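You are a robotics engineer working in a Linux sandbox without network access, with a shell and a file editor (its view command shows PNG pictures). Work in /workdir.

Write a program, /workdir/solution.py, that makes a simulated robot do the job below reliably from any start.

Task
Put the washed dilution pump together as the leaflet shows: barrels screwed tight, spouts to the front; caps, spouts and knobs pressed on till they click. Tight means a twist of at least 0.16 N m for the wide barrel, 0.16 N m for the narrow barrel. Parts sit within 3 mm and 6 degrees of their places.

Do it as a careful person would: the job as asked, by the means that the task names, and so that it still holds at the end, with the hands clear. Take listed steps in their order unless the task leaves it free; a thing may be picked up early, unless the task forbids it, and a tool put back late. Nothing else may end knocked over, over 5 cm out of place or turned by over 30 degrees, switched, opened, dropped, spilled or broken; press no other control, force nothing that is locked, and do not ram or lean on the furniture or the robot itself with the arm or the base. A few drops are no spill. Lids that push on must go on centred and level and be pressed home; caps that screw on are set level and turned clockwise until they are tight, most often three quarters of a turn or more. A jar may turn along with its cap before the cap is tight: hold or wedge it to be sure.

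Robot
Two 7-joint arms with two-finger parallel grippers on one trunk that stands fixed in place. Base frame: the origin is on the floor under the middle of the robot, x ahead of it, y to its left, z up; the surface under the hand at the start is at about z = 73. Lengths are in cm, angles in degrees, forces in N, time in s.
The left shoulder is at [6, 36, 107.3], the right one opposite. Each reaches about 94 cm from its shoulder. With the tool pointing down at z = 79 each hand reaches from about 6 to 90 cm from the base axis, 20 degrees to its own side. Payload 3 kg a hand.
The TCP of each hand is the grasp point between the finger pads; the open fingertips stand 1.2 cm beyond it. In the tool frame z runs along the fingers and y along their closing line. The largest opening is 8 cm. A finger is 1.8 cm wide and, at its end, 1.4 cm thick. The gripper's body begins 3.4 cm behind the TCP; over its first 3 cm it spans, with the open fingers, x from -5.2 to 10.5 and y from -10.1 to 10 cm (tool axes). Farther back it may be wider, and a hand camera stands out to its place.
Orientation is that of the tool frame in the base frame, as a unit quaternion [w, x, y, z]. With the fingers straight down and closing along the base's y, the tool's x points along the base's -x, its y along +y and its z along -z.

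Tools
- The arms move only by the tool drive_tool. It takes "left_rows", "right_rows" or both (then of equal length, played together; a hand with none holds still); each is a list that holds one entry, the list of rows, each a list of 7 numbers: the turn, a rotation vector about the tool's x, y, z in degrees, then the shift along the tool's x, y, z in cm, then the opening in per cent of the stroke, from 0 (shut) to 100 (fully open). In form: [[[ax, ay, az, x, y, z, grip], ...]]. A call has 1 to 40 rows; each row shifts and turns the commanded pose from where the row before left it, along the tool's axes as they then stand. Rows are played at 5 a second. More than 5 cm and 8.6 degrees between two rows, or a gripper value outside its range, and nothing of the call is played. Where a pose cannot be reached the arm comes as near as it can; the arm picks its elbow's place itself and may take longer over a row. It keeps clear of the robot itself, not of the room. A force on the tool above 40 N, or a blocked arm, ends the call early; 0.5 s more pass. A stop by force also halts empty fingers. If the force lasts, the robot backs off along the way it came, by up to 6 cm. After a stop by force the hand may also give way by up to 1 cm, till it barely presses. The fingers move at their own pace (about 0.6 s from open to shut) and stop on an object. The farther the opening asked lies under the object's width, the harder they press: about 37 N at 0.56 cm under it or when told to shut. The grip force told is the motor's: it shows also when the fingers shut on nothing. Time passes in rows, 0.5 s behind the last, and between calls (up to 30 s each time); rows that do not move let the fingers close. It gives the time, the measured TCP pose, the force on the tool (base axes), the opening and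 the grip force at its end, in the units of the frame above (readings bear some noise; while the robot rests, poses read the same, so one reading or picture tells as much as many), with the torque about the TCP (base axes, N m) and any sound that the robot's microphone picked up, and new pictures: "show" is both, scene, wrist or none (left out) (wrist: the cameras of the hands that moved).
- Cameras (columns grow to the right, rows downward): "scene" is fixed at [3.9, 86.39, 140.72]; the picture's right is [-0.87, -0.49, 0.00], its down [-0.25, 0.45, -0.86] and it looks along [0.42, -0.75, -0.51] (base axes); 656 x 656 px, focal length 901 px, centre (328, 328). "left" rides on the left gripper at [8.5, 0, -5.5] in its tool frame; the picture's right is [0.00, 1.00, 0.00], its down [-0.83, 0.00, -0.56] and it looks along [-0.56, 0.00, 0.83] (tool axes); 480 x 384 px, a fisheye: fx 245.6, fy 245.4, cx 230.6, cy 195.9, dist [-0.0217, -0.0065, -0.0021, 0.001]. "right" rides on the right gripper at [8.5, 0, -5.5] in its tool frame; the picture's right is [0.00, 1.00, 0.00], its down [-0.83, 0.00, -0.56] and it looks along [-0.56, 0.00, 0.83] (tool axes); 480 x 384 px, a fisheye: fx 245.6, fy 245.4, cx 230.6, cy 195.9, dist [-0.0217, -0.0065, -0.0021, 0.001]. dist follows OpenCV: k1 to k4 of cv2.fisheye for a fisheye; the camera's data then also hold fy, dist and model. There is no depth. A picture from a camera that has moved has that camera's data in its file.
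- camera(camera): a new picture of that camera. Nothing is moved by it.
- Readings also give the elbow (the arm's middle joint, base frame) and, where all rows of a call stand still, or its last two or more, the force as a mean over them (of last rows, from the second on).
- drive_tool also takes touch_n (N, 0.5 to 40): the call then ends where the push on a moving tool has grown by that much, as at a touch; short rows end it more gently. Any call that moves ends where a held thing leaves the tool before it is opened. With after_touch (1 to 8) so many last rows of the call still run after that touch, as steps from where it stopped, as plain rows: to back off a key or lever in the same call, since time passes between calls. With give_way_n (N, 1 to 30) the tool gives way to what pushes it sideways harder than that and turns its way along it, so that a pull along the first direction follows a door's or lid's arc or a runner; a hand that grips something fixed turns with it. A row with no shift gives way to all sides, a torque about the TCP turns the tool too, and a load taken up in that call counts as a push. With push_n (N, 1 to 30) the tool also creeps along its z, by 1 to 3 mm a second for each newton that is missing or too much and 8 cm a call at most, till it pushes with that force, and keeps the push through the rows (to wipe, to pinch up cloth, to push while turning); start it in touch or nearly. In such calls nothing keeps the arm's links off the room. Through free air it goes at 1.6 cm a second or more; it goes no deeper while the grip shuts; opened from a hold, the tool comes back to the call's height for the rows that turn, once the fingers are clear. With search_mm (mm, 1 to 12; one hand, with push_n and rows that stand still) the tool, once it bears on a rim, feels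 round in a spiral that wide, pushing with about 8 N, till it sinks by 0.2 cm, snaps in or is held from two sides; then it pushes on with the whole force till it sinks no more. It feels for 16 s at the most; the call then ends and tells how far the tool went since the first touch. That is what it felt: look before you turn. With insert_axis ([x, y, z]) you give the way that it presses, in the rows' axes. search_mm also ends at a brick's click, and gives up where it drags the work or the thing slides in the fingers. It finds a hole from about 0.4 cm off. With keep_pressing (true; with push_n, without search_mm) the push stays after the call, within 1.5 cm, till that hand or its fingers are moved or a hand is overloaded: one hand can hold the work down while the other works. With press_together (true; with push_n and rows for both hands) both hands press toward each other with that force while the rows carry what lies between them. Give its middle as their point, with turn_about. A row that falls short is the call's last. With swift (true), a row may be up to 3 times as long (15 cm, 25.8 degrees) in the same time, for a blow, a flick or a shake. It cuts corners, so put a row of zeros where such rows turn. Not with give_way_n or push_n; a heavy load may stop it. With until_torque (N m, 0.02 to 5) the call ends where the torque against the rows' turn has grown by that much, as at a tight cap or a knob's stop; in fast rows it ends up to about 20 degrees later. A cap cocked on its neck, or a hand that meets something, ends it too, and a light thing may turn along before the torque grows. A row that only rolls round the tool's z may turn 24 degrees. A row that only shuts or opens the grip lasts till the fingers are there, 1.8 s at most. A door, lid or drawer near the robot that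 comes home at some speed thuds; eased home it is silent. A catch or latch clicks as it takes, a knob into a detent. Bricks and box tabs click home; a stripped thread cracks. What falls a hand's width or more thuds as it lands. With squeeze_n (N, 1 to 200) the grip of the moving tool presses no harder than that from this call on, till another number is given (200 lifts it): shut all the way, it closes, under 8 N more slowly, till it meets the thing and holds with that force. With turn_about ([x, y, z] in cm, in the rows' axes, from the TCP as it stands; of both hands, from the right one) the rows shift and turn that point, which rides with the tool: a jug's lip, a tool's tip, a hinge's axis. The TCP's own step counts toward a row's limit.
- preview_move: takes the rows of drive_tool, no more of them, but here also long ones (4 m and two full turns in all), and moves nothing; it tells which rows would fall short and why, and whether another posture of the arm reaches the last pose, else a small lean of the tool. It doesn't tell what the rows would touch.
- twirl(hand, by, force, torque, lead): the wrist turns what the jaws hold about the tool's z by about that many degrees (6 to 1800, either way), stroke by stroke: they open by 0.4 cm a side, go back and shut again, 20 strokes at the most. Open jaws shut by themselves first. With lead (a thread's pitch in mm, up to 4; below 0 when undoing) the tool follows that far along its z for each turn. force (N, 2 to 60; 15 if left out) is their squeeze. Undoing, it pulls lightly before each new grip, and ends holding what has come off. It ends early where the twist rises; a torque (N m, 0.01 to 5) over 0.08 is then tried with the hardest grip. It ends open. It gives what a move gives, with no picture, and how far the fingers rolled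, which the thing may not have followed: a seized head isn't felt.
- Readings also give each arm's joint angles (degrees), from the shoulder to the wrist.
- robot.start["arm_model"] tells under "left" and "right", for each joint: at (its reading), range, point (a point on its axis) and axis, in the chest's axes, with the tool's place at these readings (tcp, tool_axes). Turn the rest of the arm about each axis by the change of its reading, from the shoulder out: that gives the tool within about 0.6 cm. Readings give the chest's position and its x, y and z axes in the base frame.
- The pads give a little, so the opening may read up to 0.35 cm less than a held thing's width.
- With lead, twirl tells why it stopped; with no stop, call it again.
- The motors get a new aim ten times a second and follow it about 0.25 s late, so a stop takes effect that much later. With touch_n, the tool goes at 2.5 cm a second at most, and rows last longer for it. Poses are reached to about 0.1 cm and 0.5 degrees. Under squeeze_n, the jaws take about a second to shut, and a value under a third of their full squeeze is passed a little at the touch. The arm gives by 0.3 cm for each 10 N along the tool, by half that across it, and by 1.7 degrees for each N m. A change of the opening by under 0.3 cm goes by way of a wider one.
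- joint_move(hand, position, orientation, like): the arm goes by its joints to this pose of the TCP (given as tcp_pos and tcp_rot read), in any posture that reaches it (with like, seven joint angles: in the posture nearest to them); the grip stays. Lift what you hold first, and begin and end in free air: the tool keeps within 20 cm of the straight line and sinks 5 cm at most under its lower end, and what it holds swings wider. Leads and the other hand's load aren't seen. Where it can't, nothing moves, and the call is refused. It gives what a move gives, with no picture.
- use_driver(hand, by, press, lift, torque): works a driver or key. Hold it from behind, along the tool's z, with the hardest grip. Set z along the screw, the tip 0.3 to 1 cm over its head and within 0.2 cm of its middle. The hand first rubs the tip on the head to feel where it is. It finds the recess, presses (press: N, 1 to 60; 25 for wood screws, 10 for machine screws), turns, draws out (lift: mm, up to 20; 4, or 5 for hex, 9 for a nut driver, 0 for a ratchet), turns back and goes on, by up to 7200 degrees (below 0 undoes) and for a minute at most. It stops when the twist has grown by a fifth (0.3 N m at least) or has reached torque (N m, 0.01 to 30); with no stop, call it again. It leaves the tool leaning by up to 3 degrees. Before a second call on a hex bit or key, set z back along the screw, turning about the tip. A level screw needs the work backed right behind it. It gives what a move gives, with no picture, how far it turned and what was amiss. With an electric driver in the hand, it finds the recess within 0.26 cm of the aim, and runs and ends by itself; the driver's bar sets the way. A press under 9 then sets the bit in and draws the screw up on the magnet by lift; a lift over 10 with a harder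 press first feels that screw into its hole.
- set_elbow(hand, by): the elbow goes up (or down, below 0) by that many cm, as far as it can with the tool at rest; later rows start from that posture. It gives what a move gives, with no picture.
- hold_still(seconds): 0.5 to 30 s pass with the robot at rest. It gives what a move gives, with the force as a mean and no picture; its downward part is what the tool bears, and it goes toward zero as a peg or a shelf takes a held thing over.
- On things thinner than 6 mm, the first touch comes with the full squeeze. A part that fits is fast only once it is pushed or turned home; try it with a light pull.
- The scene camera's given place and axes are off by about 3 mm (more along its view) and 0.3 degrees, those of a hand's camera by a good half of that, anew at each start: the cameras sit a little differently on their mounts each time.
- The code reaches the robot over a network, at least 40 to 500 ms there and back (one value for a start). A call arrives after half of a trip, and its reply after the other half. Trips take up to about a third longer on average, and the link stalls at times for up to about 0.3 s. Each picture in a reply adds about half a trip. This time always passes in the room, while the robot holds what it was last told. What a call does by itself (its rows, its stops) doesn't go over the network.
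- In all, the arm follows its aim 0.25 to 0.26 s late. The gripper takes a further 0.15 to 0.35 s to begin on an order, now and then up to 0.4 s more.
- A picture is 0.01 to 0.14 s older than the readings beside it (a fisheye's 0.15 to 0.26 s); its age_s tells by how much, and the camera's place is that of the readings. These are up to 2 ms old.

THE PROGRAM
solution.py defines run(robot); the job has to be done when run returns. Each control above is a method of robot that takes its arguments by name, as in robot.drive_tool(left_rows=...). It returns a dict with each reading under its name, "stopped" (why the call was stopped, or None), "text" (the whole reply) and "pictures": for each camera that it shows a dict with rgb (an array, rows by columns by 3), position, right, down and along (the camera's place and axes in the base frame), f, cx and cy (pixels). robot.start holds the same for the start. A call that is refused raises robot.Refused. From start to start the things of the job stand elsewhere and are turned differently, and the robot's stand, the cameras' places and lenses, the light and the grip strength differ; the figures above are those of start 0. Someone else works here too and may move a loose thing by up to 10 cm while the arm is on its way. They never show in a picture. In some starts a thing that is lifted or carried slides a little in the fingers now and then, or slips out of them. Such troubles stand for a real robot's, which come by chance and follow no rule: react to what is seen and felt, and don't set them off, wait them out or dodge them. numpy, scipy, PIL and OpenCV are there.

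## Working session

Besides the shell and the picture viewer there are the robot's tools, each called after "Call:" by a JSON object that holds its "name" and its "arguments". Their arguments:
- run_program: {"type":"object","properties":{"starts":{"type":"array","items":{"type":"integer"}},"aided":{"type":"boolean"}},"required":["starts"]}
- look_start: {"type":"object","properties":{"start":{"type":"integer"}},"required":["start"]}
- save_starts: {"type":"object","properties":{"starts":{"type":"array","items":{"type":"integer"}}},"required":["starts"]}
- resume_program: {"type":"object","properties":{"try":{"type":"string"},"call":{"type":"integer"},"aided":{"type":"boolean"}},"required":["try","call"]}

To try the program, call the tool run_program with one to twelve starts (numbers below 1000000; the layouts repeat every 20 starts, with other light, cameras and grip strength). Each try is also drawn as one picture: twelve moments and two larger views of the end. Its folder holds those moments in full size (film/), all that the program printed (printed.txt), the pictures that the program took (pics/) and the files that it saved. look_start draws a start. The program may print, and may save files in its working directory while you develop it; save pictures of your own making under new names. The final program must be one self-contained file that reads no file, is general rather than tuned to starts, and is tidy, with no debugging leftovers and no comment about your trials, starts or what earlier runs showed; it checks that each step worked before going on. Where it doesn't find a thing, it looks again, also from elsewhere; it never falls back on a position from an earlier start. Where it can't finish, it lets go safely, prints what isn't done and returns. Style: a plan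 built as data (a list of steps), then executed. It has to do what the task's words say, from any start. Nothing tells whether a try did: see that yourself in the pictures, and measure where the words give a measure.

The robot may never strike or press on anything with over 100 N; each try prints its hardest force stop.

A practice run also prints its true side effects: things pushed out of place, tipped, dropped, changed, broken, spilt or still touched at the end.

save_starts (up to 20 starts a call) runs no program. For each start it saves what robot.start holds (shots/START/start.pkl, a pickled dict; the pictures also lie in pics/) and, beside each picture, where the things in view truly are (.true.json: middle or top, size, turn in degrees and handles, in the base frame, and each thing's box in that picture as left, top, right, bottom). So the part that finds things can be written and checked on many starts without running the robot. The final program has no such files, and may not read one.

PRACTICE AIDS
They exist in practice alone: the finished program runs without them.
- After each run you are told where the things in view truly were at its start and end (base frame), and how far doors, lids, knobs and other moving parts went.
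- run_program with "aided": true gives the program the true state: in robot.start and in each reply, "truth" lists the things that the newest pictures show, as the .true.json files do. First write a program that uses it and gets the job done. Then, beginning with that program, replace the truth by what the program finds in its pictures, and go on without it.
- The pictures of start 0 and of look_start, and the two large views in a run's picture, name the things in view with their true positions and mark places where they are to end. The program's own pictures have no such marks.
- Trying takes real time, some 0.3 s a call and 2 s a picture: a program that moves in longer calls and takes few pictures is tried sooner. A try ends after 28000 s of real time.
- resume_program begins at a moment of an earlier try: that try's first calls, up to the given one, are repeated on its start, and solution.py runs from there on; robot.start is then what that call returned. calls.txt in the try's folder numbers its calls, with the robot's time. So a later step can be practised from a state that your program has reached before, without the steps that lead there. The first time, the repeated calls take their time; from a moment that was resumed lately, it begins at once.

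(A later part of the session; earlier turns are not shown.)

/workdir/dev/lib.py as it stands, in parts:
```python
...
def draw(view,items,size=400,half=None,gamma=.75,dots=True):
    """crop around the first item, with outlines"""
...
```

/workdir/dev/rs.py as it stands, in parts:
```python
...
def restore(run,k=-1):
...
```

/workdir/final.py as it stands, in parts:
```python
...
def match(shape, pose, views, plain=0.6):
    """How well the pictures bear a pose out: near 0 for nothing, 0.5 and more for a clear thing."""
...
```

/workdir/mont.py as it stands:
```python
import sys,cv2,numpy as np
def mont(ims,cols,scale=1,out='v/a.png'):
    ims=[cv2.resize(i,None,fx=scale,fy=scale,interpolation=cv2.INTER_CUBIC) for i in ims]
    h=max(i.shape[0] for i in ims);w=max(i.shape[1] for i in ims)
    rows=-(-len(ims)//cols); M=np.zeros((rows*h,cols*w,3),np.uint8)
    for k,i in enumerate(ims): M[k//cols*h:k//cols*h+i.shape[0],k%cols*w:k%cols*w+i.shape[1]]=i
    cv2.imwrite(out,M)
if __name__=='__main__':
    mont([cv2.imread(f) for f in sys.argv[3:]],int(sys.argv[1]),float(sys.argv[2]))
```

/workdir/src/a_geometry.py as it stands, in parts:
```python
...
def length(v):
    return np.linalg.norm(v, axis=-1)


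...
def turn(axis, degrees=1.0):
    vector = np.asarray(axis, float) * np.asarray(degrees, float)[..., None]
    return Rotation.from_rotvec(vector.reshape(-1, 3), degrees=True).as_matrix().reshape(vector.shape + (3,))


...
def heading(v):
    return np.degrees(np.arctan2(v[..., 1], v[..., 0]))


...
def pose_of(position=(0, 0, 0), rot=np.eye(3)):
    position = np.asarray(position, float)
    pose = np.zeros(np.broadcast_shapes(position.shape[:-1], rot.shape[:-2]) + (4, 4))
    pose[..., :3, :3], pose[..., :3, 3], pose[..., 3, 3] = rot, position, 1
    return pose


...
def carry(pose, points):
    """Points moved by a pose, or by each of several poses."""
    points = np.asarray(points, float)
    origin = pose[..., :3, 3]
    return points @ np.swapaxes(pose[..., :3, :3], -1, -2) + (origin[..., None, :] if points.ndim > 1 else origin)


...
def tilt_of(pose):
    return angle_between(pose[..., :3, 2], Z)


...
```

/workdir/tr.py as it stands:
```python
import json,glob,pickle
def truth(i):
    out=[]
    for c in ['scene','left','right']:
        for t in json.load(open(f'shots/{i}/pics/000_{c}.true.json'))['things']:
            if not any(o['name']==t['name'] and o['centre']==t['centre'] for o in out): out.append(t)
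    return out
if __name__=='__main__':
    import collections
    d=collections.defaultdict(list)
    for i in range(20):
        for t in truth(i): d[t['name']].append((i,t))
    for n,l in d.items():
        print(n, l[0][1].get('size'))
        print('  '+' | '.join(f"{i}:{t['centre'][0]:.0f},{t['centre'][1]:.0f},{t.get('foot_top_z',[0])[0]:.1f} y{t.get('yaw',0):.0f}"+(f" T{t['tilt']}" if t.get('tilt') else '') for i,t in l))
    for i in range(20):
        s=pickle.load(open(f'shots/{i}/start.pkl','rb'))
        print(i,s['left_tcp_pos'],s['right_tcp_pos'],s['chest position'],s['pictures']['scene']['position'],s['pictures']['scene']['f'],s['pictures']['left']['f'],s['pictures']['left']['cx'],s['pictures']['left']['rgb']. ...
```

```bash
cd /workdir; cat src/b_shapes.py src/c_vision.py; cat dev/rs.py
```

```text
# ----------------------------------------------------------------------------- shapes

def slab(start, step, low, high):
    """Where the lines start + t * step enter and leave low..high."""
    step = np.where(np.abs(step) < 1e-9, 1e-9, step)
    a, b = (low - start) / step, (high - start) / step
    return np.minimum(a, b), np.maximum(a, b)


def circle(radius, z, pitch):
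    angle = steps_between(0, 2 * np.pi, min(pitch / radius, 0.5))
    c, s = np.cos(angle), np.sin(angle)
    return np.stack([radius * c, radius * s, z + 0 * c], 1), np.stack([-s, c, 0 * c], 1)


class Piece:
    """A simple body. It gives its edges as seen from an eye, where rays meet it, and its distance."""
    inset = 0.02

    def __init__(self, paint=None, at=None):
        self.paint = paint
        self.at = np.eye(4) if at is None else at
        self.back = inverse(self.at)


class Round(Piece):
    """A turned body about z with a profile of (radius, z) corners."""

    def __init__(self, profile, paint=None, at=None, rims=True):
        super().__init__(paint, at)
        self.profile, self.rims = profile, rims
        self.bands = [(a, b) for a, b in zip(profile, profile[1:]) if b[1] > a[1]]
        self.radii, self.lows, self.highs = np.array(
            [(min(a[0], b[0]), a[1], b[1]) for a, b in self.bands]).T[:, :, None]

    def edges(self, eye, pitch):
        found = [circle(r, z, pitch) for r, z in self.profile] if self.rims else []
        for (r0, z0), (r1, z1) in self.bands:
            slope = (r1 - r0) / (z1 - z0)
            cosine = (r0 + slope * (eye[2] - z0)) / (np.hypot(*eye[:2]) + 1e-9)
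            if abs(cosine) < 1:
                z = steps_between(z0, z1, pitch)[:, None]
                for side in (1, -1):
                    out = bearing(np.degrees(np.arctan2(eye[1], eye[0]) + side * np.arccos(cosine)))
                    found.append((out * (r0 + slope * (z - z0)) + z * Z, unit(out * slope + Z) + 0 * z))
        return found

    def meet(self, eye, rays):
        a = rays[:, 0] ** 2 + rays[:, 1] ** 2 + 1e-12
        b = rays[:, :2] @ eye[:2]
        square = b * b - a * (eye[:2] @ eye[:2] - (self.radii - self.inset) ** 2)
        root = np.sqrt(np.maximum(square, 0))
        enter, leave = slab(eye[2], rays[:, 2], self.lows, self.highs)
        enter, leave = np.maximum(enter, (-b - root) / a), np.minimum(leave, (root - b) / a)
        return np.where((square > 0) & (enter < leave) & (leave > 0), enter, np.inf).min(0)

    def distance(self, points):
        radii = np.array([[max(a[0], b[0])] for a, b in self.bands])
        out = np.hypot(points[:, 0], points[:, 1]) - radii
        over = np.maximum(self.lows - points[:, 2], points[:, 2] - self.highs)
        return (np.hypot(np.maximum(out, 0), np.maximum(over, 0)) + np.minimum(np.maximum(out, over), 0)).min(0)

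    def skin(self, pitch):
        levels = list(self.profile) + [(a[0], z) for a, b in self.bands for z in steps_between(a[1], b[1], pitch)]
        return np.concatenate([circle(r, z, pitch)[0] for r, z in levels])


class Box(Piece):
    def __init__(self, low, high, paint=None, at=None):
        super().__init__(paint, at)
        self.low, self.high = np.minimum(low, high), np.maximum(low, high)

    def edges(self, eye, pitch):
        found = []
        for k in range(3):
            spans = list(zip(self.low, self.high))
            spans[k] = steps_between(*spans[k], pitch)
            points = grid(*spans)
            found.append((points, np.eye(3)[k] + 0 * points))
        return found

    def meet(self, eye, rays):
        enter, leave = slab(eye, rays, self.low + self.inset, self.high - self.inset)
        enter, leave = enter.max(1), leave.min(1)
        return np.where((enter < leave) & (leave > 0), enter, np.inf)

    def distance(self, points):
        out = np.maximum(self.low - points, points - self.high)
        return np.linalg.norm(np.maximum(out, 0), axis=1) + np.minimum(out.max(1), 0)

    def skin(self, pitch):
        points = grid(*[np.linspace(a, b, 2 + int((b - a) / pitch)) for a, b in zip(self.low, self.high)])
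        return points[self.distance(points) > -1e-6]


class Ball(Piece):
    def __init__(self, radius):
        super().__init__(None, pose_of(radius * Z))
        self.radius = radius

    def edges(self, eye, pitch):
        near = self.radius ** 2 / np.linalg.norm(eye)
        points, tangents = circle(np.sqrt(self.radius ** 2 - near ** 2), near, pitch)
        facing = swing(Z, unit(eye))
        return [(points @ facing.T, tangents @ facing.T)]

    def meet(self, eye, rays):
        b = rays @ eye
        square = b * b - eye @ eye + (self.radius - self.inset) ** 2
        return np.where(square > 0, -b - np.sqrt(np.abs(square)), np.inf)

    def distance(self, points):
        return np.linalg.norm(points, axis=1) - self.radius

    def skin(self, pitch):
        directions = grid(*[(-1, 0, 1)] * 3)
        return self.radius * unit(directions[directions.any(1)])


class Shape:
    """A rigid thing: solid pieces, and dark round holes (x, y, z, radius, facing)."""

    def __init__(self, pieces, holes=(), pitch=0.2):
        self.pieces, self.holes, self.pitch = list(pieces), holes, pitch
        self.skin = np.concatenate([carry(p.at, p.skin(0.7)) for p in self.pieces])
        self.hull = self.skin[ConvexHull(self.skin).vertices]
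        self.middle, self.half = (self.skin.min(0) + self.skin.max(0)) / 2, np.ptp(self.skin, axis=0) / 2
        self.reach = length(self.skin - self.middle).max()
        self.height = self.skin[:, 2].max()

    def lowest(self, poses):
        return carry(poses, self.hull)[..., 2].min(-1)

    def gaps(self, poses, points, limit):
        """For each pose, how near the shape comes to the points; no more than the limit."""
        result, middles = np.full(len(poses), float(limit)), carry(poses, self.middle)
        points = points[cKDTree(middles).query(points, distance_upper_bound=self.reach + limit)[0] < np.inf]
        for first in range(0, len(poses), 64):
            local = carry(inverse(poses[first:first + 64]), points)
            near = np.nonzero((np.abs(local - self.middle) < self.half + limit).all(-1))
            np.minimum.at(result, first + near[0], self.distance(local[near]))
        return result

    def meet(self, eye, rays):
        return np.min([p.meet(carry(p.back, eye), rays @ p.at[:3, :3]) for p in self.pieces], 0)

    def distance(self, points):
        return np.min([p.distance(carry(p.back, points)) for p in self.pieces], 0)

    def outline(self, eye, coarse=1.0):
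        """Visible edge points, the direction across each edge, and the paint that lies in that direction."""
        pitch = self.pitch * coarse
        found = [(carry(p.at, points), tangents @ p.at[:3, :3].T, [p.paint or ""] * len(points))
                 for p in self.pieces for points, tangents in p.edges(carry(p.back, eye), pitch)]
        points, tangents, paints = (np.concatenate(column) for column in zip(*found))
        paints = paints.astype("U6")
        across = unit(np.cross(tangents, points - eye))
        aside = 0.006 * np.linalg.norm(eye - points, axis=1, keepdims=True) * across
        ahead, behind = (np.isfinite(self.meet(eye, unit(points + s * aside - eye))) for s in (1, -1))
        across[behind & ~ahead] *= -1
        paints[ahead == behind] = ""
        for x, y, z, radius, facing in self.holes:
            if (eye[2] - z) * facing > 0.15 * np.linalg.norm(eye - (x, y, z)):
                rim, along = circle(radius, z, min(pitch / 2, radius / 3))
                inward = unit(np.cross(along, rim + (x, y, 0) - eye))
                inward *= -np.sign(np.sum(inward[:, :2] * rim[:, :2], 1))[:, None]
                points, across = np.vstack([points, rim + (x, y, 0)]), np.vstack([across, inward])
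                paints = np.append(paints, ["dark"] * len(rim))
        seen = self.meet(eye, unit(points - eye)) > np.linalg.norm(points - eye, axis=1) - 0.04
        return points[seen], across[seen], paints[seen]


def rod(radius, low, high, paint=None, at=None, rims=True):
    return Round([(radius, low), (radius, high)], paint, at, rims)


def tube(radius, a, b):
    a, b = np.array(a, float), np.array(b, float)
    return rod(radius, 0, np.linalg.norm(b - a), at=pose_of(a, swing(Z, unit(b - a))), rims=False)


def finger_pieces(opening, inset=0.0):
    pieces = []
    for side in (1, -1):
        face = side * opening / 2
        pieces.append(Box((-0.9, face + side * inset, -0.75), (0.9, face + side * 1.5, 1.15)))
        pieces.append(Box((-1.05, face + side * max(0.3, 5 * inset), -2.0), (1.05, face + side * 2.2, -0.6)))
        pieces.append(Box((-1.1, face + side * max(0.3, 5 * inset), -4.0), (1.1, face + side * 2.75, -2.0)))
    return pieces


@functools.lru_cache(maxsize=None)
def gripper_shape(opening):
    """What the hand hides from its own camera, in the tool frame."""
    return Shape([Box((-2.1, -10.2, -10.0), (2.1, 10.2, -3.3))] + finger_pieces(opening, 0.2))


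@functools.lru_cache(maxsize=None)
def fingers_shape(opening):
    return Shape(finger_pieces(opening))


HAND = Shape([Box((-2.1, -10.2, -11), (2.1, 10.2, -3.4)), Box((-5.2, -1.8, -9), (3.1, 1.8, -4.5)),
              Box((6.4, -2, -9), (11, 2, -3.8)), Box((2, -0.6, -10.5), (8, 0.6, -5.5)),
              Box((-3, 0, -15.5), (3, 9, -11)), rod(4.6, -22, -9)])


def cage_shape(skirt, flange, paint):
    profile = [(skirt - 0.12, 0), (skirt, 0.15), (skirt, 1.2), (flange, 1.2), (flange, 1.5), (0.6, 1.5), (0.6, 2.7)]
    return Shape([Round(profile, paint)], holes=[(0, 0, 2.7, 0.3, 1)], pitch=0.15)


def cap_shape(radius, paint):
    return Shape([rod(radius, 0, 1.3, paint)], holes=[(0, 0, 1.3, 0.5, 1)], pitch=radius / 10)


def barrel_shape(collar, radius, paint):
    return Shape([rod(collar, 0, 1.7, paint), rod(radius, 1.7, 8.5)], pitch=collar / 10)


def plunger_shape(radius):
    return Shape([rod(radius, 0, 0.9, rims=False), rod(radius, 0.9, 1.5, "white"),
                  Round([(0.45, 1.5), (0.45, 7.5), (0.29, 7.5), (0.29, 9.35)])], pitch=0.25)


def spout_shape():
    bends = [(0, 0, 3.0), (0, 0, 5.3), (0.3, 0, 6.0), (1, 0, 6.3), (3.25, 0, 6.3), (3.95, 0, 6.0), (4.25, 0, 5.3), (4.25, 0, 4.1)]
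    return Shape([Round([(0.37, 0), (0.37, 1.15), (0.73, 1.15), (0.73, 3.0)], "dark")]
                 + [tube(0.25, a, b) for a, b in zip(bends, bends[1:])])


KNOB = Shape([Round([(0.75, 0), (0.75, 0.6), (1.05, 1.0), (1.05, 1.7), (0.85, 1.9)], "red")],
             holes=[(0, 0, 0, 0.32, -1)], pitch=0.15)
SPOUT = spout_shape()
BAR = Shape([Box((-7.5, -1.2, 0), (7.5, 1.2, 0.8))], holes=[(x, 0, 0.8, 0.38, 1) for x in (-4.5, 4.5)], pitch=0.4)
LEAFLET = Shape([Box((0, -21, 0), (0.2, 21, 29.7), "white", pose_of(0.5 * Z, turn(Y, 30)))], pitch=1.0)
MAT = Shape([Box((-9, -15, 0), (9, 15, 0.8), "white")], pitch=0.8)
BASE = Shape([Box((-6.5, -10.9, 0), (6.5, 10.9, 1.4)), Box((-5.1, -8.5, 1.4), (5.1, 8.5, 5), "white"),
              rod(2.2, 5, 6.2, at=pose_of((1.7, 4.5, 0))), rod(1.3, 5, 6.2, at=pose_of((1.7, -4.5, 0)))],
             holes=[(1.7, 4.5, 6.2, 0.96, 1), (1.7, -4.5, 6.2, 0.66, 1), (-3.7, 4.5, 5, 0.45, 1), (-3.7, -4.5, 5, 0.45, 1)],
             pitch=0.4)


# ----------------------------------------------------------------------------- pictures

class Camera:
    """A hand camera's fisheye lens, and the correction of its mount that calibration finds."""

    def __init__(self, picture):
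        self.focal = np.array([picture["f"], picture["fy"]], float)
        self.centre = np.array([picture["cx"], picture["cy"]], float)
        self.dist = picture["dist"]
        self.size = np.array(picture["rgb"].shape[1::-1])
        self.mount, self.correction = np.zeros(6), np.eye(4)

    def correct(self, mount):
        self.mount, self.correction = np.array(mount), pose_of(mount[:3], turn(mount[3:]))

    def bend(self, angle):
        k, square = self.dist, angle * angle
        return angle * (1 + square * (k[0] + square * (k[1] + square * (k[2] + square * k[3]))))

    def project(self, local):
        radius = np.hypot(local[..., 0], local[..., 1]) + 1e-9
        scale = self.bend(np.arctan2(radius, local[..., 2])) / radius
        return local[..., :2] * scale[..., None] * self.focal + self.centre

    def unproject(self, pixels):
        flat = (pixels - self.centre) / self.focal
        angles = np.linspace(0, 1.5, 300)
        angle = np.interp(np.linalg.norm(flat, axis=-1), self.bend(angles), angles)[..., None]
        return np.concatenate([unit(flat) * np.sin(angle), np.cos(angle)], -1)


def sample(image, pixels):
    """Values of an image at pixel positions; nothing outside it."""
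    flat = np.asarray(pixels, np.float32).reshape(-1, 2)
    padded = np.zeros((-(-max(len(flat), 1) // 1000) * 1000, 2), np.float32)
    padded[:len(flat)] = flat
    values = cv2.remap(image, padded.reshape(-1, 1000, 2), None, cv2.INTER_LINEAR)
    return values.reshape(len(padded), -1)[:len(flat)].reshape(pixels.shape[:-1] + image.shape[2:])


def blur(image, sigma):
    return cv2.GaussianBlur(image, (0, 0), sigma)


def gradients(image):
    return cv2.Scharr(image, -1, 1, 0) / 32, cv2.Scharr(image, -1, 0, 1) / 32


class View:
    """One picture, with the maps that are drawn from it."""
    LENS_ANGLE = 1.02

    def __init__(self, camera, picture, tool, opening):
        self.camera, self.tool, self.opening = camera, tool, opening
        self.pixels = np.asarray(picture["rgb"], np.uint8)
        axes = np.array([picture["right"], picture["down"], picture["along"]], float).T
        self.told = pose_of(picture["position"], Rotation.from_matrix(axes).as_matrix())

    @property
    def pose(self):
        return self.told @ self.camera.correction

    @property
    def eye(self):
        return self.pose[:3, 3]

    def project(self, points):
        pose = self.pose
        return self.camera.project((points - pose[:3, 3]) @ pose[:3, :3])

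    @property
    @functools.lru_cache(maxsize=14)
    def rgb(self):
        return blur(self.pixels.astype(np.float32), 0.6)

    def depth(self):
        """How far each square of four pixels sees before the robot's own hand is in the way."""
        width, height = self.camera.size
        local = self.camera.unproject(grid(np.arange(0.5, height, 2), np.arange(0.5, width, 2))[:, ::-1])
        to_tool = inverse(self.tool) @ self.pose
        far = gripper_shape(round(self.opening, 1)).meet(to_tool[:3, 3], local @ to_tool[:3, :3].T)
        far = np.where(local[:, 2] > np.cos(self.LENS_ANGLE), np.minimum(far, 1e3), 0).astype(np.float32)
        return ndimage.minimum_filter(far.reshape(-1, (width + 1) // 2), 3, mode="constant")

    def sees(self, points, pixels=None):
        pixels = self.project(points) if pixels is None else pixels
        column, row = np.moveaxis(np.clip(np.rint(pixels), 0, self.camera.size - 1).astype(int) // 2, -1, 0)
        return length(points - self.eye) < self.depth[row, column]

    def paint(self, name):
        """How strongly each pixel shows this paint."""
        r, g, b = np.moveaxis(self.rgb, -1, 0)
        total = r + g + b + 20
        if name == "blue":
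            return ramp((b - r) / total, 0.0, 0.2)
        if name == "orange":
            return ramp((r - b) / total, 0.14, 0.34) * ramp((g - b) / total, 0.04, 0.11)
        if name == "red":
            return ramp((r - g) / total, 0.1, 0.3) * ramp((g - b) / total, 0.15, 0.08)
        return np.log(total) * (1.0 if name == "white" else -1.0)

    @functools.lru_cache(maxsize=14)
    def edges(self):
        """Doubled-angle direction and strength, from 0 to 1, of the edge at each pixel."""
        gx, gy = np.array(gradients(self.rgb)) / (blur(self.rgb.mean(2), 2) + 15)[..., None]
        xx, yy, xy = (gx * gx).mean(2), (gy * gy).mean(2), (gx * gy).mean(2)
        return np.dstack([xx - yy, 2 * xy, xx + yy]) / (xx + yy + 0.035 ** 2)[..., None]

    @functools.lru_cache(maxsize=40)
    def edge_field(self, name, sigma):
        """Edge directions: signed ones up a paint's slope or, with no paint, doubled angles of any edge."""
        if not name:
            return blur(self.edges()[..., :2], sigma)
        gx, gy = gradients(blur(self.paint(name), 1.0))
        return blur(np.dstack([gx, gy]) * (self.edges()[..., 2] / np.sqrt(gx * gx + gy * gy + 0.025 ** 2))[..., None], sigma)

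    def trace(self, shape, pose, coarse=1.0):
        """The shape's outline in this picture: points, pixels, unit normals, pixels per cm across, paints."""
        points, across, paints = shape.outline(carry(inverse(pose), self.eye), coarse)
        points, across = carry(pose, points), across @ pose[:3, :3].T
        along = unit(np.cross(points - self.eye, across))
        pixels, beside, ahead = self.project(np.stack([points, points + 0.01 * across, points + 0.01 * along]))
        normals = unit(ahead - pixels)[:, ::-1] * (1, -1)
        scale = np.sum((beside - pixels) * normals, 1) / 0.01
        return points, pixels, normals * np.sign(scale)[:, None], across * np.abs(scale)[:, None], paints

    def agreement(self, pixels, normals, paints, sigma):
        """For each outline pixel, from -1 to 1: is there such an edge in the picture?"""
        result = np.zeros(pixels.shape[:-1], np.float32)
        for name in set(paints):
            mine = paints == name
            nx, ny = normals[mine].T
            wanted = (nx, ny) if name else (nx * nx - ny * ny, 2 * nx * ny)
            found = sample(self.edge_field(name, sigma), pixels[..., mine, :])
            result[..., mine] = found[..., 0] * wanted[0] + found[..., 1] * wanted[1]
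        return result

    def nearest_edges(self, pixels, normals, paints, window):
        """Offset along each normal to the best edge within about the window, and that edge's weight."""
        offsets = np.arange(-np.ceil(window) - 2, np.ceil(window) + 2.1, 0.5)
        line = pixels[:, None] + normals[:, None] * offsets[:, None]
        colour = sample(self.rgb, line)
        level = colour.mean((1, 2))[:, None] + 30
        strength = np.linalg.norm(np.gradient(colour, axis=1), axis=2) * 2 / level
        for name in set(paints) - {""}:
            mine = paints == name
            slope = np.gradient(sample(self.paint(name), line[mine]), axis=1) * 2
            strength[mine] *= ramp(ndimage.maximum_filter1d(slope, 3, axis=1), 0.0, 0.08)
        left, middle, right = strength[:, :-2], strength[:, 1:-1], strength[:, 2:]
        liking = np.sqrt(middle) * np.exp(-0.5 * (offsets[1:-1] / window) ** 2)
        best = np.where((middle >= left) & (middle > right), liking, 0).argmax(1)
        left, middle, right = (a[np.arange(len(best)), best] for a in (left, middle, right))
        fine = np.clip(0.5 * (right - left) / np.maximum(2 * middle - left - right, 1e-6), -0.5, 0.5)
        return offsets[1:-1][best] + 0.5 * fine, middle ** 2 / (middle ** 2 + 0.08 ** 2)


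# ----------------------------------------------------------------------------- fitting shapes to pictures

FREE = (2.0, 2.0, 2.0, 20.0, 20.0, 20.0)
LEVEL = (2.0, 2.0, 2.0, 0.01, 0.01, 20.0)
MOUNT_DOUBT = np.array([0.17, 0.17, 0.17, 0.17, 0.17, 0.17])


def fit(shape, pose, views, doubt=FREE, axes=np.eye(3), windows=(5, 4, 3, 2, 1.5, 1.5), calibrate=False, pivot=None):
    """Moves a pose onto the pictures' edges. doubt: its spread in cm and degrees along and about the axes."""
    cameras = list({id(v.camera): v.camera for v in views}.values()) if calibrate else []
    stiffness = 1 / np.concatenate([doubt] + [MOUNT_DOUBT] * len(cameras)) ** 2
    moved = np.concatenate([np.zeros(6)] + [c.mount for c in cameras])
    for window in windows:
        middle = carry(pose, shape.middle) if pivot is None else pivot
        normal, pull = np.diag(stiffness), -stiffness * moved
        for view in views:
            traced = view.trace(shape, pose)
            points, pixels, normals, slope, paints = (a[view.sees(traced[0], traced[1])] for a in traced)
            if len(points) < 5:
                continue
            offset, weight = view.nearest_edges(pixels, normals, paints, window)
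            weight *= 0.5 / (1 + (offset / (0.45 * window)) ** 2) ** 2
            rows = np.zeros((len(points), len(moved)))
            rows[:, :6] = np.hstack([slope @ axes, np.radians(np.cross(points - middle, slope) @ axes)])
            if calibrate:
                k, own = 6 + 6 * cameras.index(view.camera), view.pose[:3, :3]
                rows[:, k:k + 6] = -np.hstack([slope @ own, np.radians(np.cross(points - view.eye, slope) @ own)])
            normal, pull = normal + rows.T @ (rows * weight[:, None]), pull + rows.T @ (weight * offset)
        step = np.linalg.solve(normal, pull)
        moved += step
        pose = shifted(turned(pose, turn(axes @ step[3:6], 1), middle), axes @ step[:3])
        for k, camera in enumerate(cameras):
            camera.correct(moved[6 + 6 * k:12 + 6 * k])
    return pose


def match(shape, pose, views, plain=0.6):
    """How well the pictures bear a pose out: near 0 for nothing, 0.5 and more for a clear thing."""
    total = count = 0.0
    for view in views:
        points, pixels, normals, _, paints = view.trace(shape, pose)
        seen = view.sees(points, pixels)
        if seen.any():
            weight = np.where(paints[seen] == "", plain, 1.0) / len(points)
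            total += view.agreement(pixels[seen], normals[seen], paints[seen], 0.7) @ weight
            count += weight.sum()
    return total / max(count, plain / 2)

# restore a run's state offline
import sys; sys.path.insert(0,'/workdir/dev')
from sv import *
class Fake:
    Refused=Exception
    def __init__(s,st): s.start=st
def restore(run,k=-1):
    S=load(run); states,records=pickle.load(open(rundir(run)+'/states.pkl','rb')); st=states[k]
    F=Fitter(Fake(S[0]),PLAN); W=F.world
    W.leaflet=st.get('leaflet'); W.base,W.table,W.clutter,W.heights=st['base'],st['table'],st['clutter'],st['heights']; W.mats=[(MAT,m) for m in st['mats']]
    for p,(a,b,c,d) in zip(W.parts,st['parts']): p.pose,p.last_seen,p.fitted,p.dropped=a,b,c,d
    cams=F.link.cameras
    for h,m in st['mounts'].items():
        cams[h]=Camera(S[0]['pictures'][h]); cams[h].correct(m)
    def V(idx): return [views_of([S[i]],cams,(h,))[0] for i,h in idx]
    return F,W,F.planner,S,V,states,records
def topmap(W,low,high,k=20,out='v/a.png',extra=()):
    im=np.zeros((int((high[0]-low[0])*k),int((high[1]-low[1])*k),3),np.uint8)
    def px(p): return (int((high[1]-p[1])*k),int((high[0]-p[0])*k))
    for p in W.clutter[np.argsort(W.clutter[:,2])]:
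        c=int(np.clip((p[2]-W.table)*20+50,0,255)); cv2.circle(im,px(p),int(k*.45),(0,c//2,c),-1)
        if k>=20: cv2.putText(im,f'{p[2]-W.table:.0f}',(px(p)[0]-6,px(p)[1]+4),0,.35,(255,255,255))
    for s,P in W.solids()+W.mats+list(extra):
        for p in carry(P,s.skin): cv2.circle(im,px(p),1,(0,255,0),-1)
    cv2.imwrite(out,im)
SURVEYS={**{s:'014' for s in (1,3,4,6,7,10,11,12)},**{s:'015' for s in (13,15,16,17,18,19)},5:'017',0:'017',2:'016',8:'017',9:'017',14:'017'}
def survey_views(s):
    S=load(f'{SURVEYS[s]}_start{s}'); cams={}
    return S,views_of(S,cams)[2:14]
def true_things(s,k): return [t for t in start_truth(s) if t['name']==NAMES.get(k.name,k.name)]
def save_world(W,f): pickle.dump((W.base,W.table,[m[1] for m in W.mats],W.clutter,W.heights,[p.pose for p in W.parts],W.leaflet),open(f,'wb'))
def load_world(s):
    S=load(f'{SURVEYS[s]}_start{s}'); F=Fitter(Fake(S[0]),PLAN); W=F.world
    W.base,W.table,m,W.clutter,W.heights,poses,W.leaflet=pickle.load(open(f'v/w{s}.pkl','rb')); W.mats=[(MAT,a) for a in m]
    for p,q in zip(W.parts,poses):
        if q is not None: W.put(p,q)
    return F,W,F.planner
def at_shot(F,S,i):
    F.link.reading.update({k:v for k,v in S[i].items() if k!='pictures'})
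def true_world(s,upto=0):
    F,W,P=load_world(s)
    for p in W.parts:
        T=true_things(s,p.kind); T=min(T,key=lambda t:length(t['centre']-p.middle))
        if length(T['centre']-p.middle)>1.5 or abs(T['tilt']-tilt_of(p.pose))>12 and not p.kind.is_ball or p.kind.is_ball:
            R=turn(Z,T['yaw'])@turn(Y,T['tilt'])
            if p.kind is BAR_KIND: R=turn(Z,T['yaw'])
            W.put(p,pose_of(np.array(T['centre'])-R@p.kind.shape.middle,R))
    for step,p in list(zip(PLAN,W.parts))[:upto]: p.pose,p.fitted=W.base@step.home,True
    return F,W,P
def why(P,part,bold=False):
    """counts of tool poses left after each check"""
    rate,cheap=P.rate,P.cheapest; log=[]
    def r(hands,tools,o,pts):
        c=rate(hands,tools,o,pts); f,b=P.hand_room(tools,o,pts) if len(tools) else (np.zeros(0),)*2
        log.append([len(tools),int((f>.12).sum()),int(((f>.12)&(b>.375)).sum())]+[int(np.isfinite(v).sum()) for v in c.values()]); return c
    P.rate=r; H=P.holds(part,bold); P.rate=rate
    print('poses, fingers ok, body ok, left, right:',np.sum(log,0),'holds',[(h.hand.side,round(h.cost,1)) for h in H[:5]])
    return H
```

```bash
cd /workdir; cat src/d_finding.py; cat dev/lib.py | head -60
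```

```text
# ----------------------------------------------------------------------------- finding things

class Sheet:
    """A level raster over part of the table, onto which pictures are laid as if seen from above."""

    def __init__(self, low, high, pitch=0.25):
        self.low, self.pitch = np.asarray(low, float)[:2], pitch
        self.cells = np.ceil(np.asarray(high, float)[:2] - self.low).astype(int)

    def place(self, index):
        return self.low + (np.asarray(index) + 0.5) * self.pitch

    @property
    def places(self):
        return self.place(grid(*[np.arange(round(n / self.pitch)) for n in self.cells]))

    def lay(self, view, image, z, slant=1.7):
        """The image as it falls on the level z, and how much each cell of it is worth."""
        points = grid(*[a + 0.5 + np.arange(n) for a, n in zip(self.low, self.cells)], [z])
        pixels = view.project(points)
        worth = view.sees(points, pixels) * ramp(length(points - view.eye) / (view.eye[2] - z), slant, 1.2)
        fine = [cv2.resize(a.reshape(*self.cells, -1).astype(np.float32), None, fx=1 / self.pitch, fy=1 / self.pitch)
                for a in (pixels, worth)]
        return cv2.remap(image, fine[0], None, cv2.INTER_LINEAR, borderMode=cv2.BORDER_REPLICATE), fine[1]

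    def blend(self, views, image_of, z, response=lambda laid: laid):
        total, weight = 0.0, 0.0
        for view in views:
            laid, worth = self.lay(view, image_of(view), z)
            total, weight = total + response(laid) * worth, weight + worth
        return total, weight

    def peaks(self, score, apart, count):
        size = 2 * round(apart / self.pitch) + 1
        index = np.argwhere((score == cv2.dilate(score, np.ones((size, size), np.uint8))) & (score > 0))
        index = index[np.argsort(-score[tuple(index.T)])[:count]]
        return [(float(score[tuple(i)]), self.place(i)) for i in index]

    def rectangles(self, views, paint, size, z, count):
        """The likeliest poses of a rectangle of paint that lies on the level z."""
        total, weight = self.blend(views, lambda view: view.paint(paint), z, lambda laid: np.array(gradients(blur(laid, 1.3))))
        slope = total[::-1] / (weight + 0.3)
        slope /= np.sqrt(np.sum(slope ** 2, 0) + 0.03 ** 2)
        half = np.array([*size, 0]) / 2
        sides = [(side * half * out + t * along, -side * out) for out, along in ((X, Y), (Y, X)) for side in (1, -1)
                 for t in steps_between(-half @ along, half @ along, length(half) / 12)]
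        pad = int(length(half) / self.pitch) + 2
        slope = np.pad(slope, ((0, 0), (pad, pad), (pad, pad)))
        found = []
        for angle in range(0, 180, 3):
            score = np.zeros(weight.shape, np.float32)
            for point, inward in np.array(sides) @ turn(Z, angle).T:
                i, j = pad + np.rint(point[:2] / self.pitch).astype(int)
                for part, window in zip(inward, slope[:, i:i + score.shape[0], j:j + score.shape[1]]):
                    cv2.scaleAdd(window, part, score, score)
            found += [(s / len(sides), pose_of((*at, z), turn(Z, angle))) for s, at in self.peaks(score, 5, count)]
        return distinct(found, 5)[:count]

    def blobs(self, views, paint, radius, z, count):
        """The likeliest places of a round patch of paint, or of a glint, on the level z."""
        def patch(laid):
            sigma = radius / self.pitch
            return np.tanh(2.5 * (blur(laid, 0.55 * sigma) - blur(laid, 1.4 * sigma)))

        def glint(laid):
            soft = blur(laid, 1.0)
            xx, yy, xy = (cv2.Sobel(soft, -1, *order) / 4 for order in ((2, 0), (0, 2), (1, 1)))
            round_top = -(xx + yy) / 2 - np.hypot((xx - yy) / 2, xy)
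            return cv2.dilate(np.tanh(25 * round_top.clip(0)), np.ones((3, 3), np.uint8))

        total, weight = self.blend(views, lambda view: view.paint("white" if paint == "glint" else paint), z,
                                   glint if paint == "glint" else patch)
        return self.peaks(blur(total / (weight + 0.7), 0.8), max(radius, 0.75), count)


def distinct(found, apart):
    """Scored poses, best first, without those that lie close to a better one."""
    kept = []
    for score, pose in sorted(found, key=lambda item: -item[0]):
        if all(length(pose[:3, 3] - other[:3, 3]) > apart for _, other in kept):
            kept.append((score, pose))
    return kept


def best_views(views, point, count=5):
    return sorted((view for view in views if view.sees(point)), key=lambda view: length(view.eye - point))[:count]


def scan(shape, poses, shifts, views):
    """Slides each pose over the shifts and gives its best place, with how well the edges agree there."""
    found = []
    for pose in poses:
        middle, total, count = carry(pose, shape.middle), np.zeros(len(shifts)), 0.0
        for view in views:
            points, pixels, normals, slope, paints = view.trace(shape, pose, coarse=2.0)
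            seen = view.sees(points, pixels)
            if seen.sum() > 4:
                offsets = (view.project(middle + shifts) - view.project(middle)).astype(np.float32)
                sigma = 1.0 if length(slope).mean() < 11 else 1.8
                weight = np.where(paints[seen] == "", 0.6, 1.0) / len(points)
                total += view.agreement(pixels[seen].astype(np.float32) + offsets[:, None], normals[seen], paints[seen], sigma) @ weight
                count += weight.sum()
        found.append((total.max() / max(count, 0.3), shifted(pose, shifts[total.argmax()])))
    return sorted(found, key=lambda item: -item[0])


def shine(view, shape, pose):
    """From 0 to 1: does a ball there show a glint on a plain body?"""
    middle = carry(pose, shape.middle)
    disc = grid(*[np.linspace(-0.8, 0.8, 17)] * 2, [0])
    disc = disc[length(disc) < 0.81] @ swing(Z, unit(view.eye - middle)).T * shape.height / 2
    light = sample(view.paint("white"), view.project(middle + disc))
    return ramp(light.max() - np.percentile(light, 60), 0.1, 0.4)


def bright_sheet(poses, views):
    """For each pose of the leaflet, from -1 to 1: is it brighter just inside its outline than just outside?"""
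    rim = np.array([(0, y, 0) for y in range(-20, 21, 4)] + [(0, y, z) for y in (-21, 21) for z in range(1, 29, 4)], float)
    inward = np.where(rim[:, 2:] == 0, Z, -np.sign(rim[:, 1:2]) * Y)
    total = count = 1e-6
    for view in views:
        points = [carry(poses @ LEAFLET.pieces[0].at, rim + side * inward) for side in (1.2, -1.2)]
        pixels = [view.project(p) for p in points]
        inner, outer = (sample(blur(view.paint("white"), 1.5), p) for p in pixels)
        seen = view.sees(points[0], pixels[0]) & view.sees(points[1], pixels[1])
        total, count = total + np.sum(seen * np.tanh(2 * (inner - outer)), 1), count + seen.sum(1)
    return total / np.maximum(count, 60)


def hunt(kind, sheet, views, floor, lies, allowed, floor_at, clues=40):
    """Scored poses of a kind of part that rests, in one of the given ways, on about this floor within the sheet."""
    paint, radius, _ = kind.mark
    lifts = np.array([0, 0.4, 0.8, 1.3])
    across = np.linspace(-1, 1, 2 * int(4 * radius + 2) + 1) * (radius + 0.5)
    found = []
    for lie in lies:
        attitudes = kind.attitudes(lie)
        level = carry(kind.resting(attitudes[0], (floor + 0.4) * Z), kind.mark[2] * Z)[2]
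        spots = [[spot for spot in (np.array([*place, z]) for _, place in sheet.blobs(views, paint, radius, z, 150)) if allowed(spot)]
                 for z in ((level, level + 1.4) if kind.shape is BAR else (level,))]
        if kind.shape is BAR:
            pairs = [(j, a, b) for holes in spots for j, b in enumerate(holes) for a in holes[:j] if abs(length(a - b) - 9) < 0.5]
            guesses = [[pose_of((a + b) / 2 - 1.2 * Z, turn(Z, heading(a - b)))] for _, a, b in sorted(pairs, key=lambda pair: pair[0])]
        else:
            guesses = [[kind.resting(rot, np.array([*spot[:2], floor_at(spot)])) for rot in attitudes]
                       for spot in spots[0][:max(4, clues // len(attitudes))]]
        for poses in guesses[:4 * clues]:
            near = best_views(views, carry(poses[0], kind.shape.middle), 4)
            found += scan(kind.shape, poses, grid(across, across, lifts), near)[:1]
    proven = []
    for _, pose in sorted(found, key=lambda item: -item[0])[:14 if kind.is_ball else 6]:
        near = best_views(views, carry(pose, kind.shape.middle))
        if near:
            pose = fit(kind.shape, pose, near, (0.3, 0.3, 0.3, 5, 5, 10), windows=(3, 2, 1.5))
            proven.append((kind.proof(pose, near), pose))
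    return sorted(proven, key=lambda item: -item[0])


def open_ground(view, mats):
    """The pixels that show plain stretches of table or mat, and those of blue cloth: nothing stands before them."""
    light = view.rgb.mean(2)
    beyond_hand = cv2.resize(view.depth, light.shape[::-1], interpolation=cv2.INTER_NEAREST) > 100
    detail = length(view.rgb - blur(view.rgb, 2.0)) / (blur(light, 3.0) + 15)
    labels, _ = ndimage.label(ndimage.binary_opening((blur(detail, 1.0) < 0.07) & beyond_hand, np.ones((3, 3))))
    size, light_of, mat_of, blue_of = (np.bincount(labels.ravel(), image.ravel()) for image in (
        np.ones_like(light), light, silhouette(view, mats), view.paint("blue")))
    dark = light_of < 2.0 * np.percentile(light[beyond_hand], 15) * size
    cloth = blue_of > np.maximum(0.8 * size, 900)
    ground = (size > 250) & (dark | (mat_of > 0.9 * size)) & ~cloth
    return [ndimage.binary_dilation(which[labels] & (labels > 0), iterations=2) for which in (ground, cloth)]


def silhouette(view, solids):
    """The pixels that known things cover."""
    mask = np.zeros(view.pixels.shape[:2], np.uint8)
    for shape, pose in solids:
        for piece in shape.pieces:
            points = carry(pose @ piece.at, piece.skin(1.0))
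            if view.sees(points).any():
                cv2.fillConvexPoly(mask, cv2.convexHull(np.rint(view.project(points)).astype(np.int32)), 1)
    return cv2.dilate(mask, np.ones((7, 7), np.uint8)).astype(np.float32)


def carve(sheet, views, solids, mats, table):
    """How high unknown things stand over each cell: up to there, the views find no open ground behind it."""
    votes = {}
    for view in views:
        known = silhouette(view, solids)
        ground, cloth = open_ground(view, mats)
        votes[view] = [np.float32((1 - known) * (1 - 4 * free) - 0.3 * known) for free in (ground, ground | cloth)]
    heights = evidence = best = np.float32(0)
    for z in np.concatenate([np.arange(0.5, 6, 0.5), np.arange(6, 30)]):
        for view in views:
            laid, worth = sheet.lay(view, votes[view][int(z > 2)], table + z, slant=4)
            evidence = evidence + laid * worth
        evidence = evidence - 0.7
        heights, best = np.where(evidence > best, z, heights), np.maximum(evidence, best)
    return table + heights

import glob, pickle, sys, time, os
for _f in sorted(glob.glob('/workdir/src/[a-y]_*.py')): exec(compile(open(_f).read(),_f,'exec'))
np.set_printoptions(precision=2,suppress=True,linewidth=170)
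def rundir(run): return sorted(glob.glob(f'/workdir/runs/{run}*'))[0]
def load(run): return pickle.load(open(rundir(run)+'/shots.pkl','rb'))
def tool_of(r,h):
    q=r[h+'_tcp_rot']; return pose_of(r[h+'_tcp_pos'],Rotation.from_quat([*q[1:],q[0]]).as_matrix())
def views_of(S,cams=None,names=('left','right')):
    cams={} if cams is None else cams; out=[]
    for r in S:
        for n,p in r['pictures'].items():
            if n in names:
                c=cams.setdefault(n,Camera(p)); v=View(c,p,tool_of(r,n),r[n+'_opening']); v.name=n; v.truth=r.get('truth'); v.clock=r.get('clock'); out.append(v)
    return out
def draw(view,items,size=400,half=None,gamma=.75,dots=True):
    """crop around the first item, with outlines"""
    tr=[view.trace(s,p) for s,p in items]
    px=tr[0][1]; c=(px.min(0)+px.max(0))/2; half=half or (px.max(0)-px.min(0)).max()*.62+4; k=size/(2*half)
    M=np.array([[k,0,size/2-k*c[0]],[0,k,size/2-k*c[1]]])
    im=cv2.warpAffine(view.pixels[...,::-1].copy(),M,(size,size),flags=cv2.INTER_CUBIC); im=(255*(im/255.)**gamma).astype(np.uint8)
    for t in tr if dots else []:
        for u,pt,s in zip(t[1],t[4],view.sees(t[0],t[1])):
            q=M@[*u,1]
            if s and np.abs(q).max()<1e4: cv2.circle(im,(int(q[0]*16),int(q[1]*16)),18,(0,255,0) if pt else (255,0,255),-1,cv2.LINE_AA,4)
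    return im
sys.path.insert(0,'/workdir')
from mont import mont
from tr import truth as start_truth

class Spy:
    """records the robot's replies for offline work"""
    def __init__(s,robot,verbose=False):
        s._r=robot; s.start=robot.start; s.Refused=robot.Refused; s.shots=[robot.start]; s.last=dict(robot.start); s.verbose=verbose; s.truth={}; s.calls=open('spy.txt','w',buffering=1); s.n=0; s.t0=time.time(); s.note(robot.start)
    def note(s,r):
        seen={}
        for t in r.get('truth') or []:
            k=seen.get(t['name'],0); seen[t['name']]=k+1; s.truth[t['name']+('2' if k else '')]=t
    def __getattr__(s,name):
        f=getattr(s._r,name)
        def call(**k):
            s.n+=1
            try: r=f(**k)
            except s.Refused as e:
                print(s.n,name,'REFUSED',e,{a:np.round(b,2).tolist() if a!='hand' else b for a,b in k.items() if not a.endswith('rows')},file=s.calls); raise
            s.last.update({a:b for a,b in r.items() if b is not None}); s.note(r)
            if r.get('pictures'): s.shots.append(dict(s.last,pictures=r['pictures'],truth=r.get('truth')))
            hs=[h for h in('left','right') if h+'_rows' in k or k.get('hand')==h]
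            extra=[l for l in r['text'].split('\n') if l and not l.startswith(('clock','left','right','chest','stops so'))]
            o={a:(len(b[0]) if a.endswith('_rows') else b) for a,b in k.items() if a not in('hand',)}
            L=s.last
            line=f"{s.n} t{L['clock']} [{time.time()-s.t0:.0f}] {name} {o} "+' '.join(f"{h[0]} {L[h+'_tcp_pos']} F{L[h+'_ft_force']} T{L[h+'_ft_torque']} o{L[h+'_opening']} g{L[h+'_grip_force']}" for h in hs if name!='preview_move')+' '+' | '.join(extra)
            print(line,file=s.calls)
            return r
        return call
    def say(s,*a): print('##',*a,file=s.calls)
    def save(s): pickle.dump(s.shots,open('shots.pkl','wb'))
```

```bash
cd /workdir; cat > t2.py <<'P'
from dev.rs import *
F,W,P,S,V,states,R=restore('018_start0')
ims=[]
for r in [r for r in R if r[0]=='recognise' and r[1]=='knob' and r[5] is not None][:9]:
    vs=V(r[2]); T=[t for t in S[r[2][-1][0]]['truth'] if t['name']=='red knob']; t=min(T,key=lambda t:length(t['centre']-carry(r[5],KNOB.middle)))
    print(r[2],t)
    for v in vs: ims.append(draw(v,[(KNOB,r[5])],200,half=24,dots=False))
im=np.vstack([np.hstack(ims[i:i+6]) for i in range(0,len(ims)-5,6)]); cv2.imwrite('v/a.png',im)
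P
OMP_NUM_THREADS=1 python3 t2.py | cut -c1-250
```

```text
[(86, 'right'), (87, 'right')] {'name': 'red knob', 'centre': [69.0, -5.1, 74.7], 'size': [2.1, 2.1, 1.9], 'yaw': 109.0, 'tilt': 0, 'foot_top_z': [73.8, 75.7]}
[(91, 'left'), (92, 'left')] {'name': 'red knob', 'centre': [55.2, 41.9, 73.9], 'size': [2.1, 2.1, 1.9], 'yaw': 101.0, 'tilt': 180, 'foot_top_z': [73.0, 74.9]}
[(95, 'left'), (96, 'left')] {'name': 'red knob', 'centre': [38.2, 20.3, 73.9], 'size': [2.1, 2.1, 1.9], 'yaw': 98.0, 'tilt': 180, 'foot_top_z': [73.0, 74.9]}
[(99, 'left'), (100, 'left')] {'name': 'red knob', 'centre': [38.3, 12.1, 73.9], 'size': [2.1, 2.1, 1.9], 'yaw': 129.0, 'tilt': 180, 'foot_top_z': [73.0, 74.9]}
[(103, 'right'), (104, 'right')] {'name': 'red knob', 'centre': [36.4, -2.8, 74.0], 'size': [2.1, 2.1, 1.9], 'yaw': 172.0, 'tilt': 83, 'foot_top_z': [72.4, 75.6]}
[(112, 'right'), (113, 'right')] {'name': 'red knob', 'centre': [62.5, -10.6, 74.0], 'size': [2.1, 2.1, 1.9], 'yaw': -129.0, 'tilt': 83, 'foot_top_z': [72.9, 75.1]}
[(119, 'right'), (120, 'right')] {'name': 'red knob', 'centre': [40.9, -27.9, 74.0], 'size': [2.1, 2.1, 1.9], 'yaw': -93.0, 'tilt': 83, 'foot_top_z': [72.9, 75.1]}
[(126, 'right'), (127, 'right')] {'name': 'red knob', 'centre': [37.0, 7.0, 73.9], 'size': [2.1, 2.1, 1.9], 'yaw': -120.0, 'tilt': 180, 'foot_top_z': [73.0, 74.9]}
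[(130, 'right'), (131, 'right')] {'name': 'red knob', 'centre': [35.5, 1.3, 74.0], 'size': [2.1, 2.1, 1.9], 'yaw': -53.0, 'tilt': 83, 'foot_top_z': [72.9, 75.1]}
```

View /workdir/v/a.png

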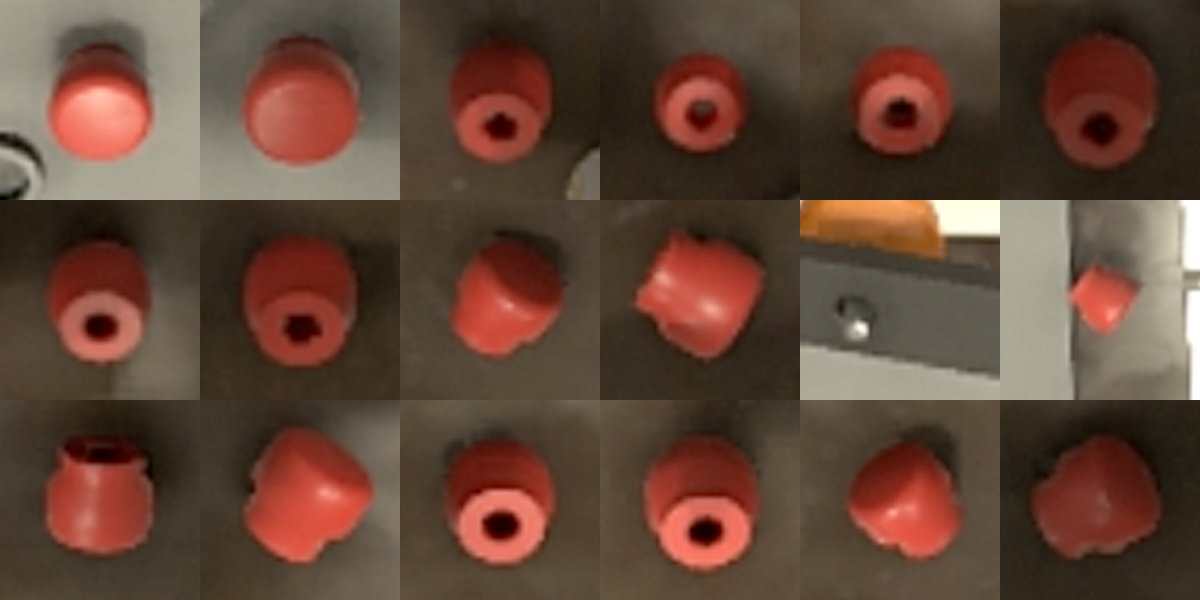

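```bash
cd /workdir; cat > t2.py <<'P'
from dev.rs import *
ims=[]
for run in ('018_start0','018_start1','018_start10'):
  F,W,P,S,V,states,R=restore(run)
  for r in [r for r in R if r[0]=='recognise' and r[1]=='knob' and r[5] is not None]:
    vs=V(r[2]); T=[t for t in S[r[2][-1][0]]['truth'] if t['name']=='red knob']; t=min(T,key=lambda t:length(t['centre']-carry(r[5],KNOB.middle)))
    if t['tilt']!=83: continue
    mid=carry(r[5],KNOB.middle); out=[]
    for hd in range(0,360,20):
        rot=turn(Z,hd)@turn(Y,83); p=fit(KNOB,pose_of(mid-rot@KNOB.middle,rot),vs,(.3,.3,.3,5,5,10),windows=(3,2,1.5,1.5)); out.append((match(KNOB,p,vs),hd,p))
    s,hd,p=max(out,key=lambda o:o[0]); print(run,r[2],t['yaw'],f'got {match(KNOB,r[5],vs):.2f} tilt {tilt_of(r[5]):.0f}; lying {s:.2f} head {heading(p[:3,2]):.0f} tilt {tilt_of(p):.0f}',carry(p,KNOB.middle)-t['centre'])
    if len(ims)<16:
      for v in vs: ims+=[draw(v,[(KNOB,r[5])],300,half=22),draw(v,[(KNOB,p)],300,half=22)]
im=np.vstack([np.hstack(ims[i:i+4]) for i in range(0,len(ims)-3,4)]); cv2.imwrite('v/a.png',im)
P
OMP_NUM_THREADS=1 python3 t2.py | cut -c1-250
```

```text
018_start0 [(103, 'right'), (104, 'right')] 172.0 got 0.73 tilt 12; lying 0.60 head -86 tilt 84 [0.03 0.01 0.12]
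018_start0 [(112, 'right'), (113, 'right')] -129.0 got 0.42 tilt 2; lying 0.30 head -98 tilt 84 [0.03 0.02 0.06]
018_start0 [(119, 'right'), (120, 'right')] -93.0 got 0.71 tilt 7; lying 0.62 head 179 tilt 84 [ 0.06 -0.08  0.08]
018_start0 [(130, 'right'), (131, 'right')] -53.0 got 0.70 tilt 5; lying 0.65 head -58 tilt 86 [-0.11  0.01  0.05]
018_start0 [(138, 'right'), (139, 'right')] 1.0 got 0.68 tilt 7; lying 0.61 head 2 tilt 85 [-0.08 -0.1   0.09]
018_start0 [(146, 'right'), (147, 'right')] 8.0 got 0.71 tilt 3; lying 0.60 head 15 tilt 85 [-0.06 -0.06  0.07]
018_start0 [(153, 'right'), (154, 'right')] 141.0 got 0.68 tilt 3; lying 0.63 head 140 tilt 85 [-0.02 -0.06  0.09]
018_start0 [(160, 'right'), (161, 'right')] -174.0 got 0.70 tilt 5; lying 0.63 head -178 tilt 85 [-0.01 -0.04  0.06]
018_start1 [(93, 'left'), (94, 'left')] 76.0 got 0.67 tilt 2; lying 0.65 head -3 tilt 83 [-0.03  0.03  0.09]
018_start1 [(100, 'left'), (101, 'left')] 145.0 got 0.72 tilt 5; lying 0.60 head 60 tilt 87 [0.   0.03 0.13]
018_start1 [(107, 'left'), (108, 'left')] -7.0 got 0.76 tilt 3; lying 0.53 head 2 tilt 83 [0.01 0.14 0.07]
018_start1 [(114, 'left'), (115, 'left')] 21.0 got 0.73 tilt 8; lying 0.55 head -61 tilt 86 [0.03 0.06 0.11]
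018_start1 [(126, 'right'), (127, 'right')] -62.0 got 0.68 tilt 9; lying 0.65 head -61 tilt 86 [-0.07  0.03  0.07]
018_start1 [(133, 'right'), (134, 'right')] 152.0 got 0.70 tilt 1; lying 0.58 head 158 tilt 82 [0.04 0.01 0.1 ]
018_start1 [(140, 'right'), (141, 'right')] -59.0 got 0.68 tilt 6; lying 0.64 head -60 tilt 85 [-0.03  0.1   0.09]
018_start1 [(148, 'right'), (149, 'right')] 167.0 got 0.70 tilt 6; lying 0.62 head 176 tilt 86 [0.05 0.06 0.06]
018_start1 [(155, 'right'), (156, 'right')] -152.0 got 0.71 tilt 5; lying 0.60 head -144 tilt 85 [-0.    0.04  0.09]
018_start10 [(85, 'left'), (86, 'left')] -172.0 got 0.74 tilt 9; lying 0.60 head 94 tilt 86 [ 0.12 -0.06  0.14]
018_start10 [(102, 'left'), (103, 'left')] -77.0 got 0.75 tilt 2; lying 0.63 head -164 tilt 85 [0.06 0.04 0.09]
018_start10 [(109, 'left'), (110, 'left')] -105.0 got 0.70 tilt 6; lying 0.60 head 176 tilt 85 [0.03 0.08 0.1 ]
018_start10 [(116, 'left'), (117, 'left')] -104.0 got 0.68 tilt 5; lying 0.64 head 163 tilt 88 [0.03 0.01 0.09]
018_start10 [(123, 'left'), (124, 'left')] -108.0 got 0.72 tilt 6; lying 0.58 head 161 tilt 84 [0.07 0.01 0.12]
018_start10 [(130, 'left'), (131, 'left')] -137.0 got 0.69 tilt 3; lying 0.63 head 137 tilt 84 [0.03 0.01 0.12]
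018_start10 [(137, 'left'), (138, 'left')] 180.0 got 0.65 tilt 3; lying 0.62 head 93 tilt 83 [0.08 0.05 0.05]
018_start10 [(144, 'left'), (145, 'left')] 30.0 got 0.72 tilt 2; lying 0.58 head -61 tilt 86 [-0.02  0.15  0.07]
018_start10 [(151, 'left'), (152, 'left')] -146.0 got 0.69 tilt 9; lying 0.60 head 122 tilt 84 [0.12 0.12 0.2 ]
018_start10 [(158, 'left'), (159, 'left')] -160.0 got 0.68 tilt 80; lying 0.67 head 114 tilt 81 [ 0.03 -0.04  0.14]
```

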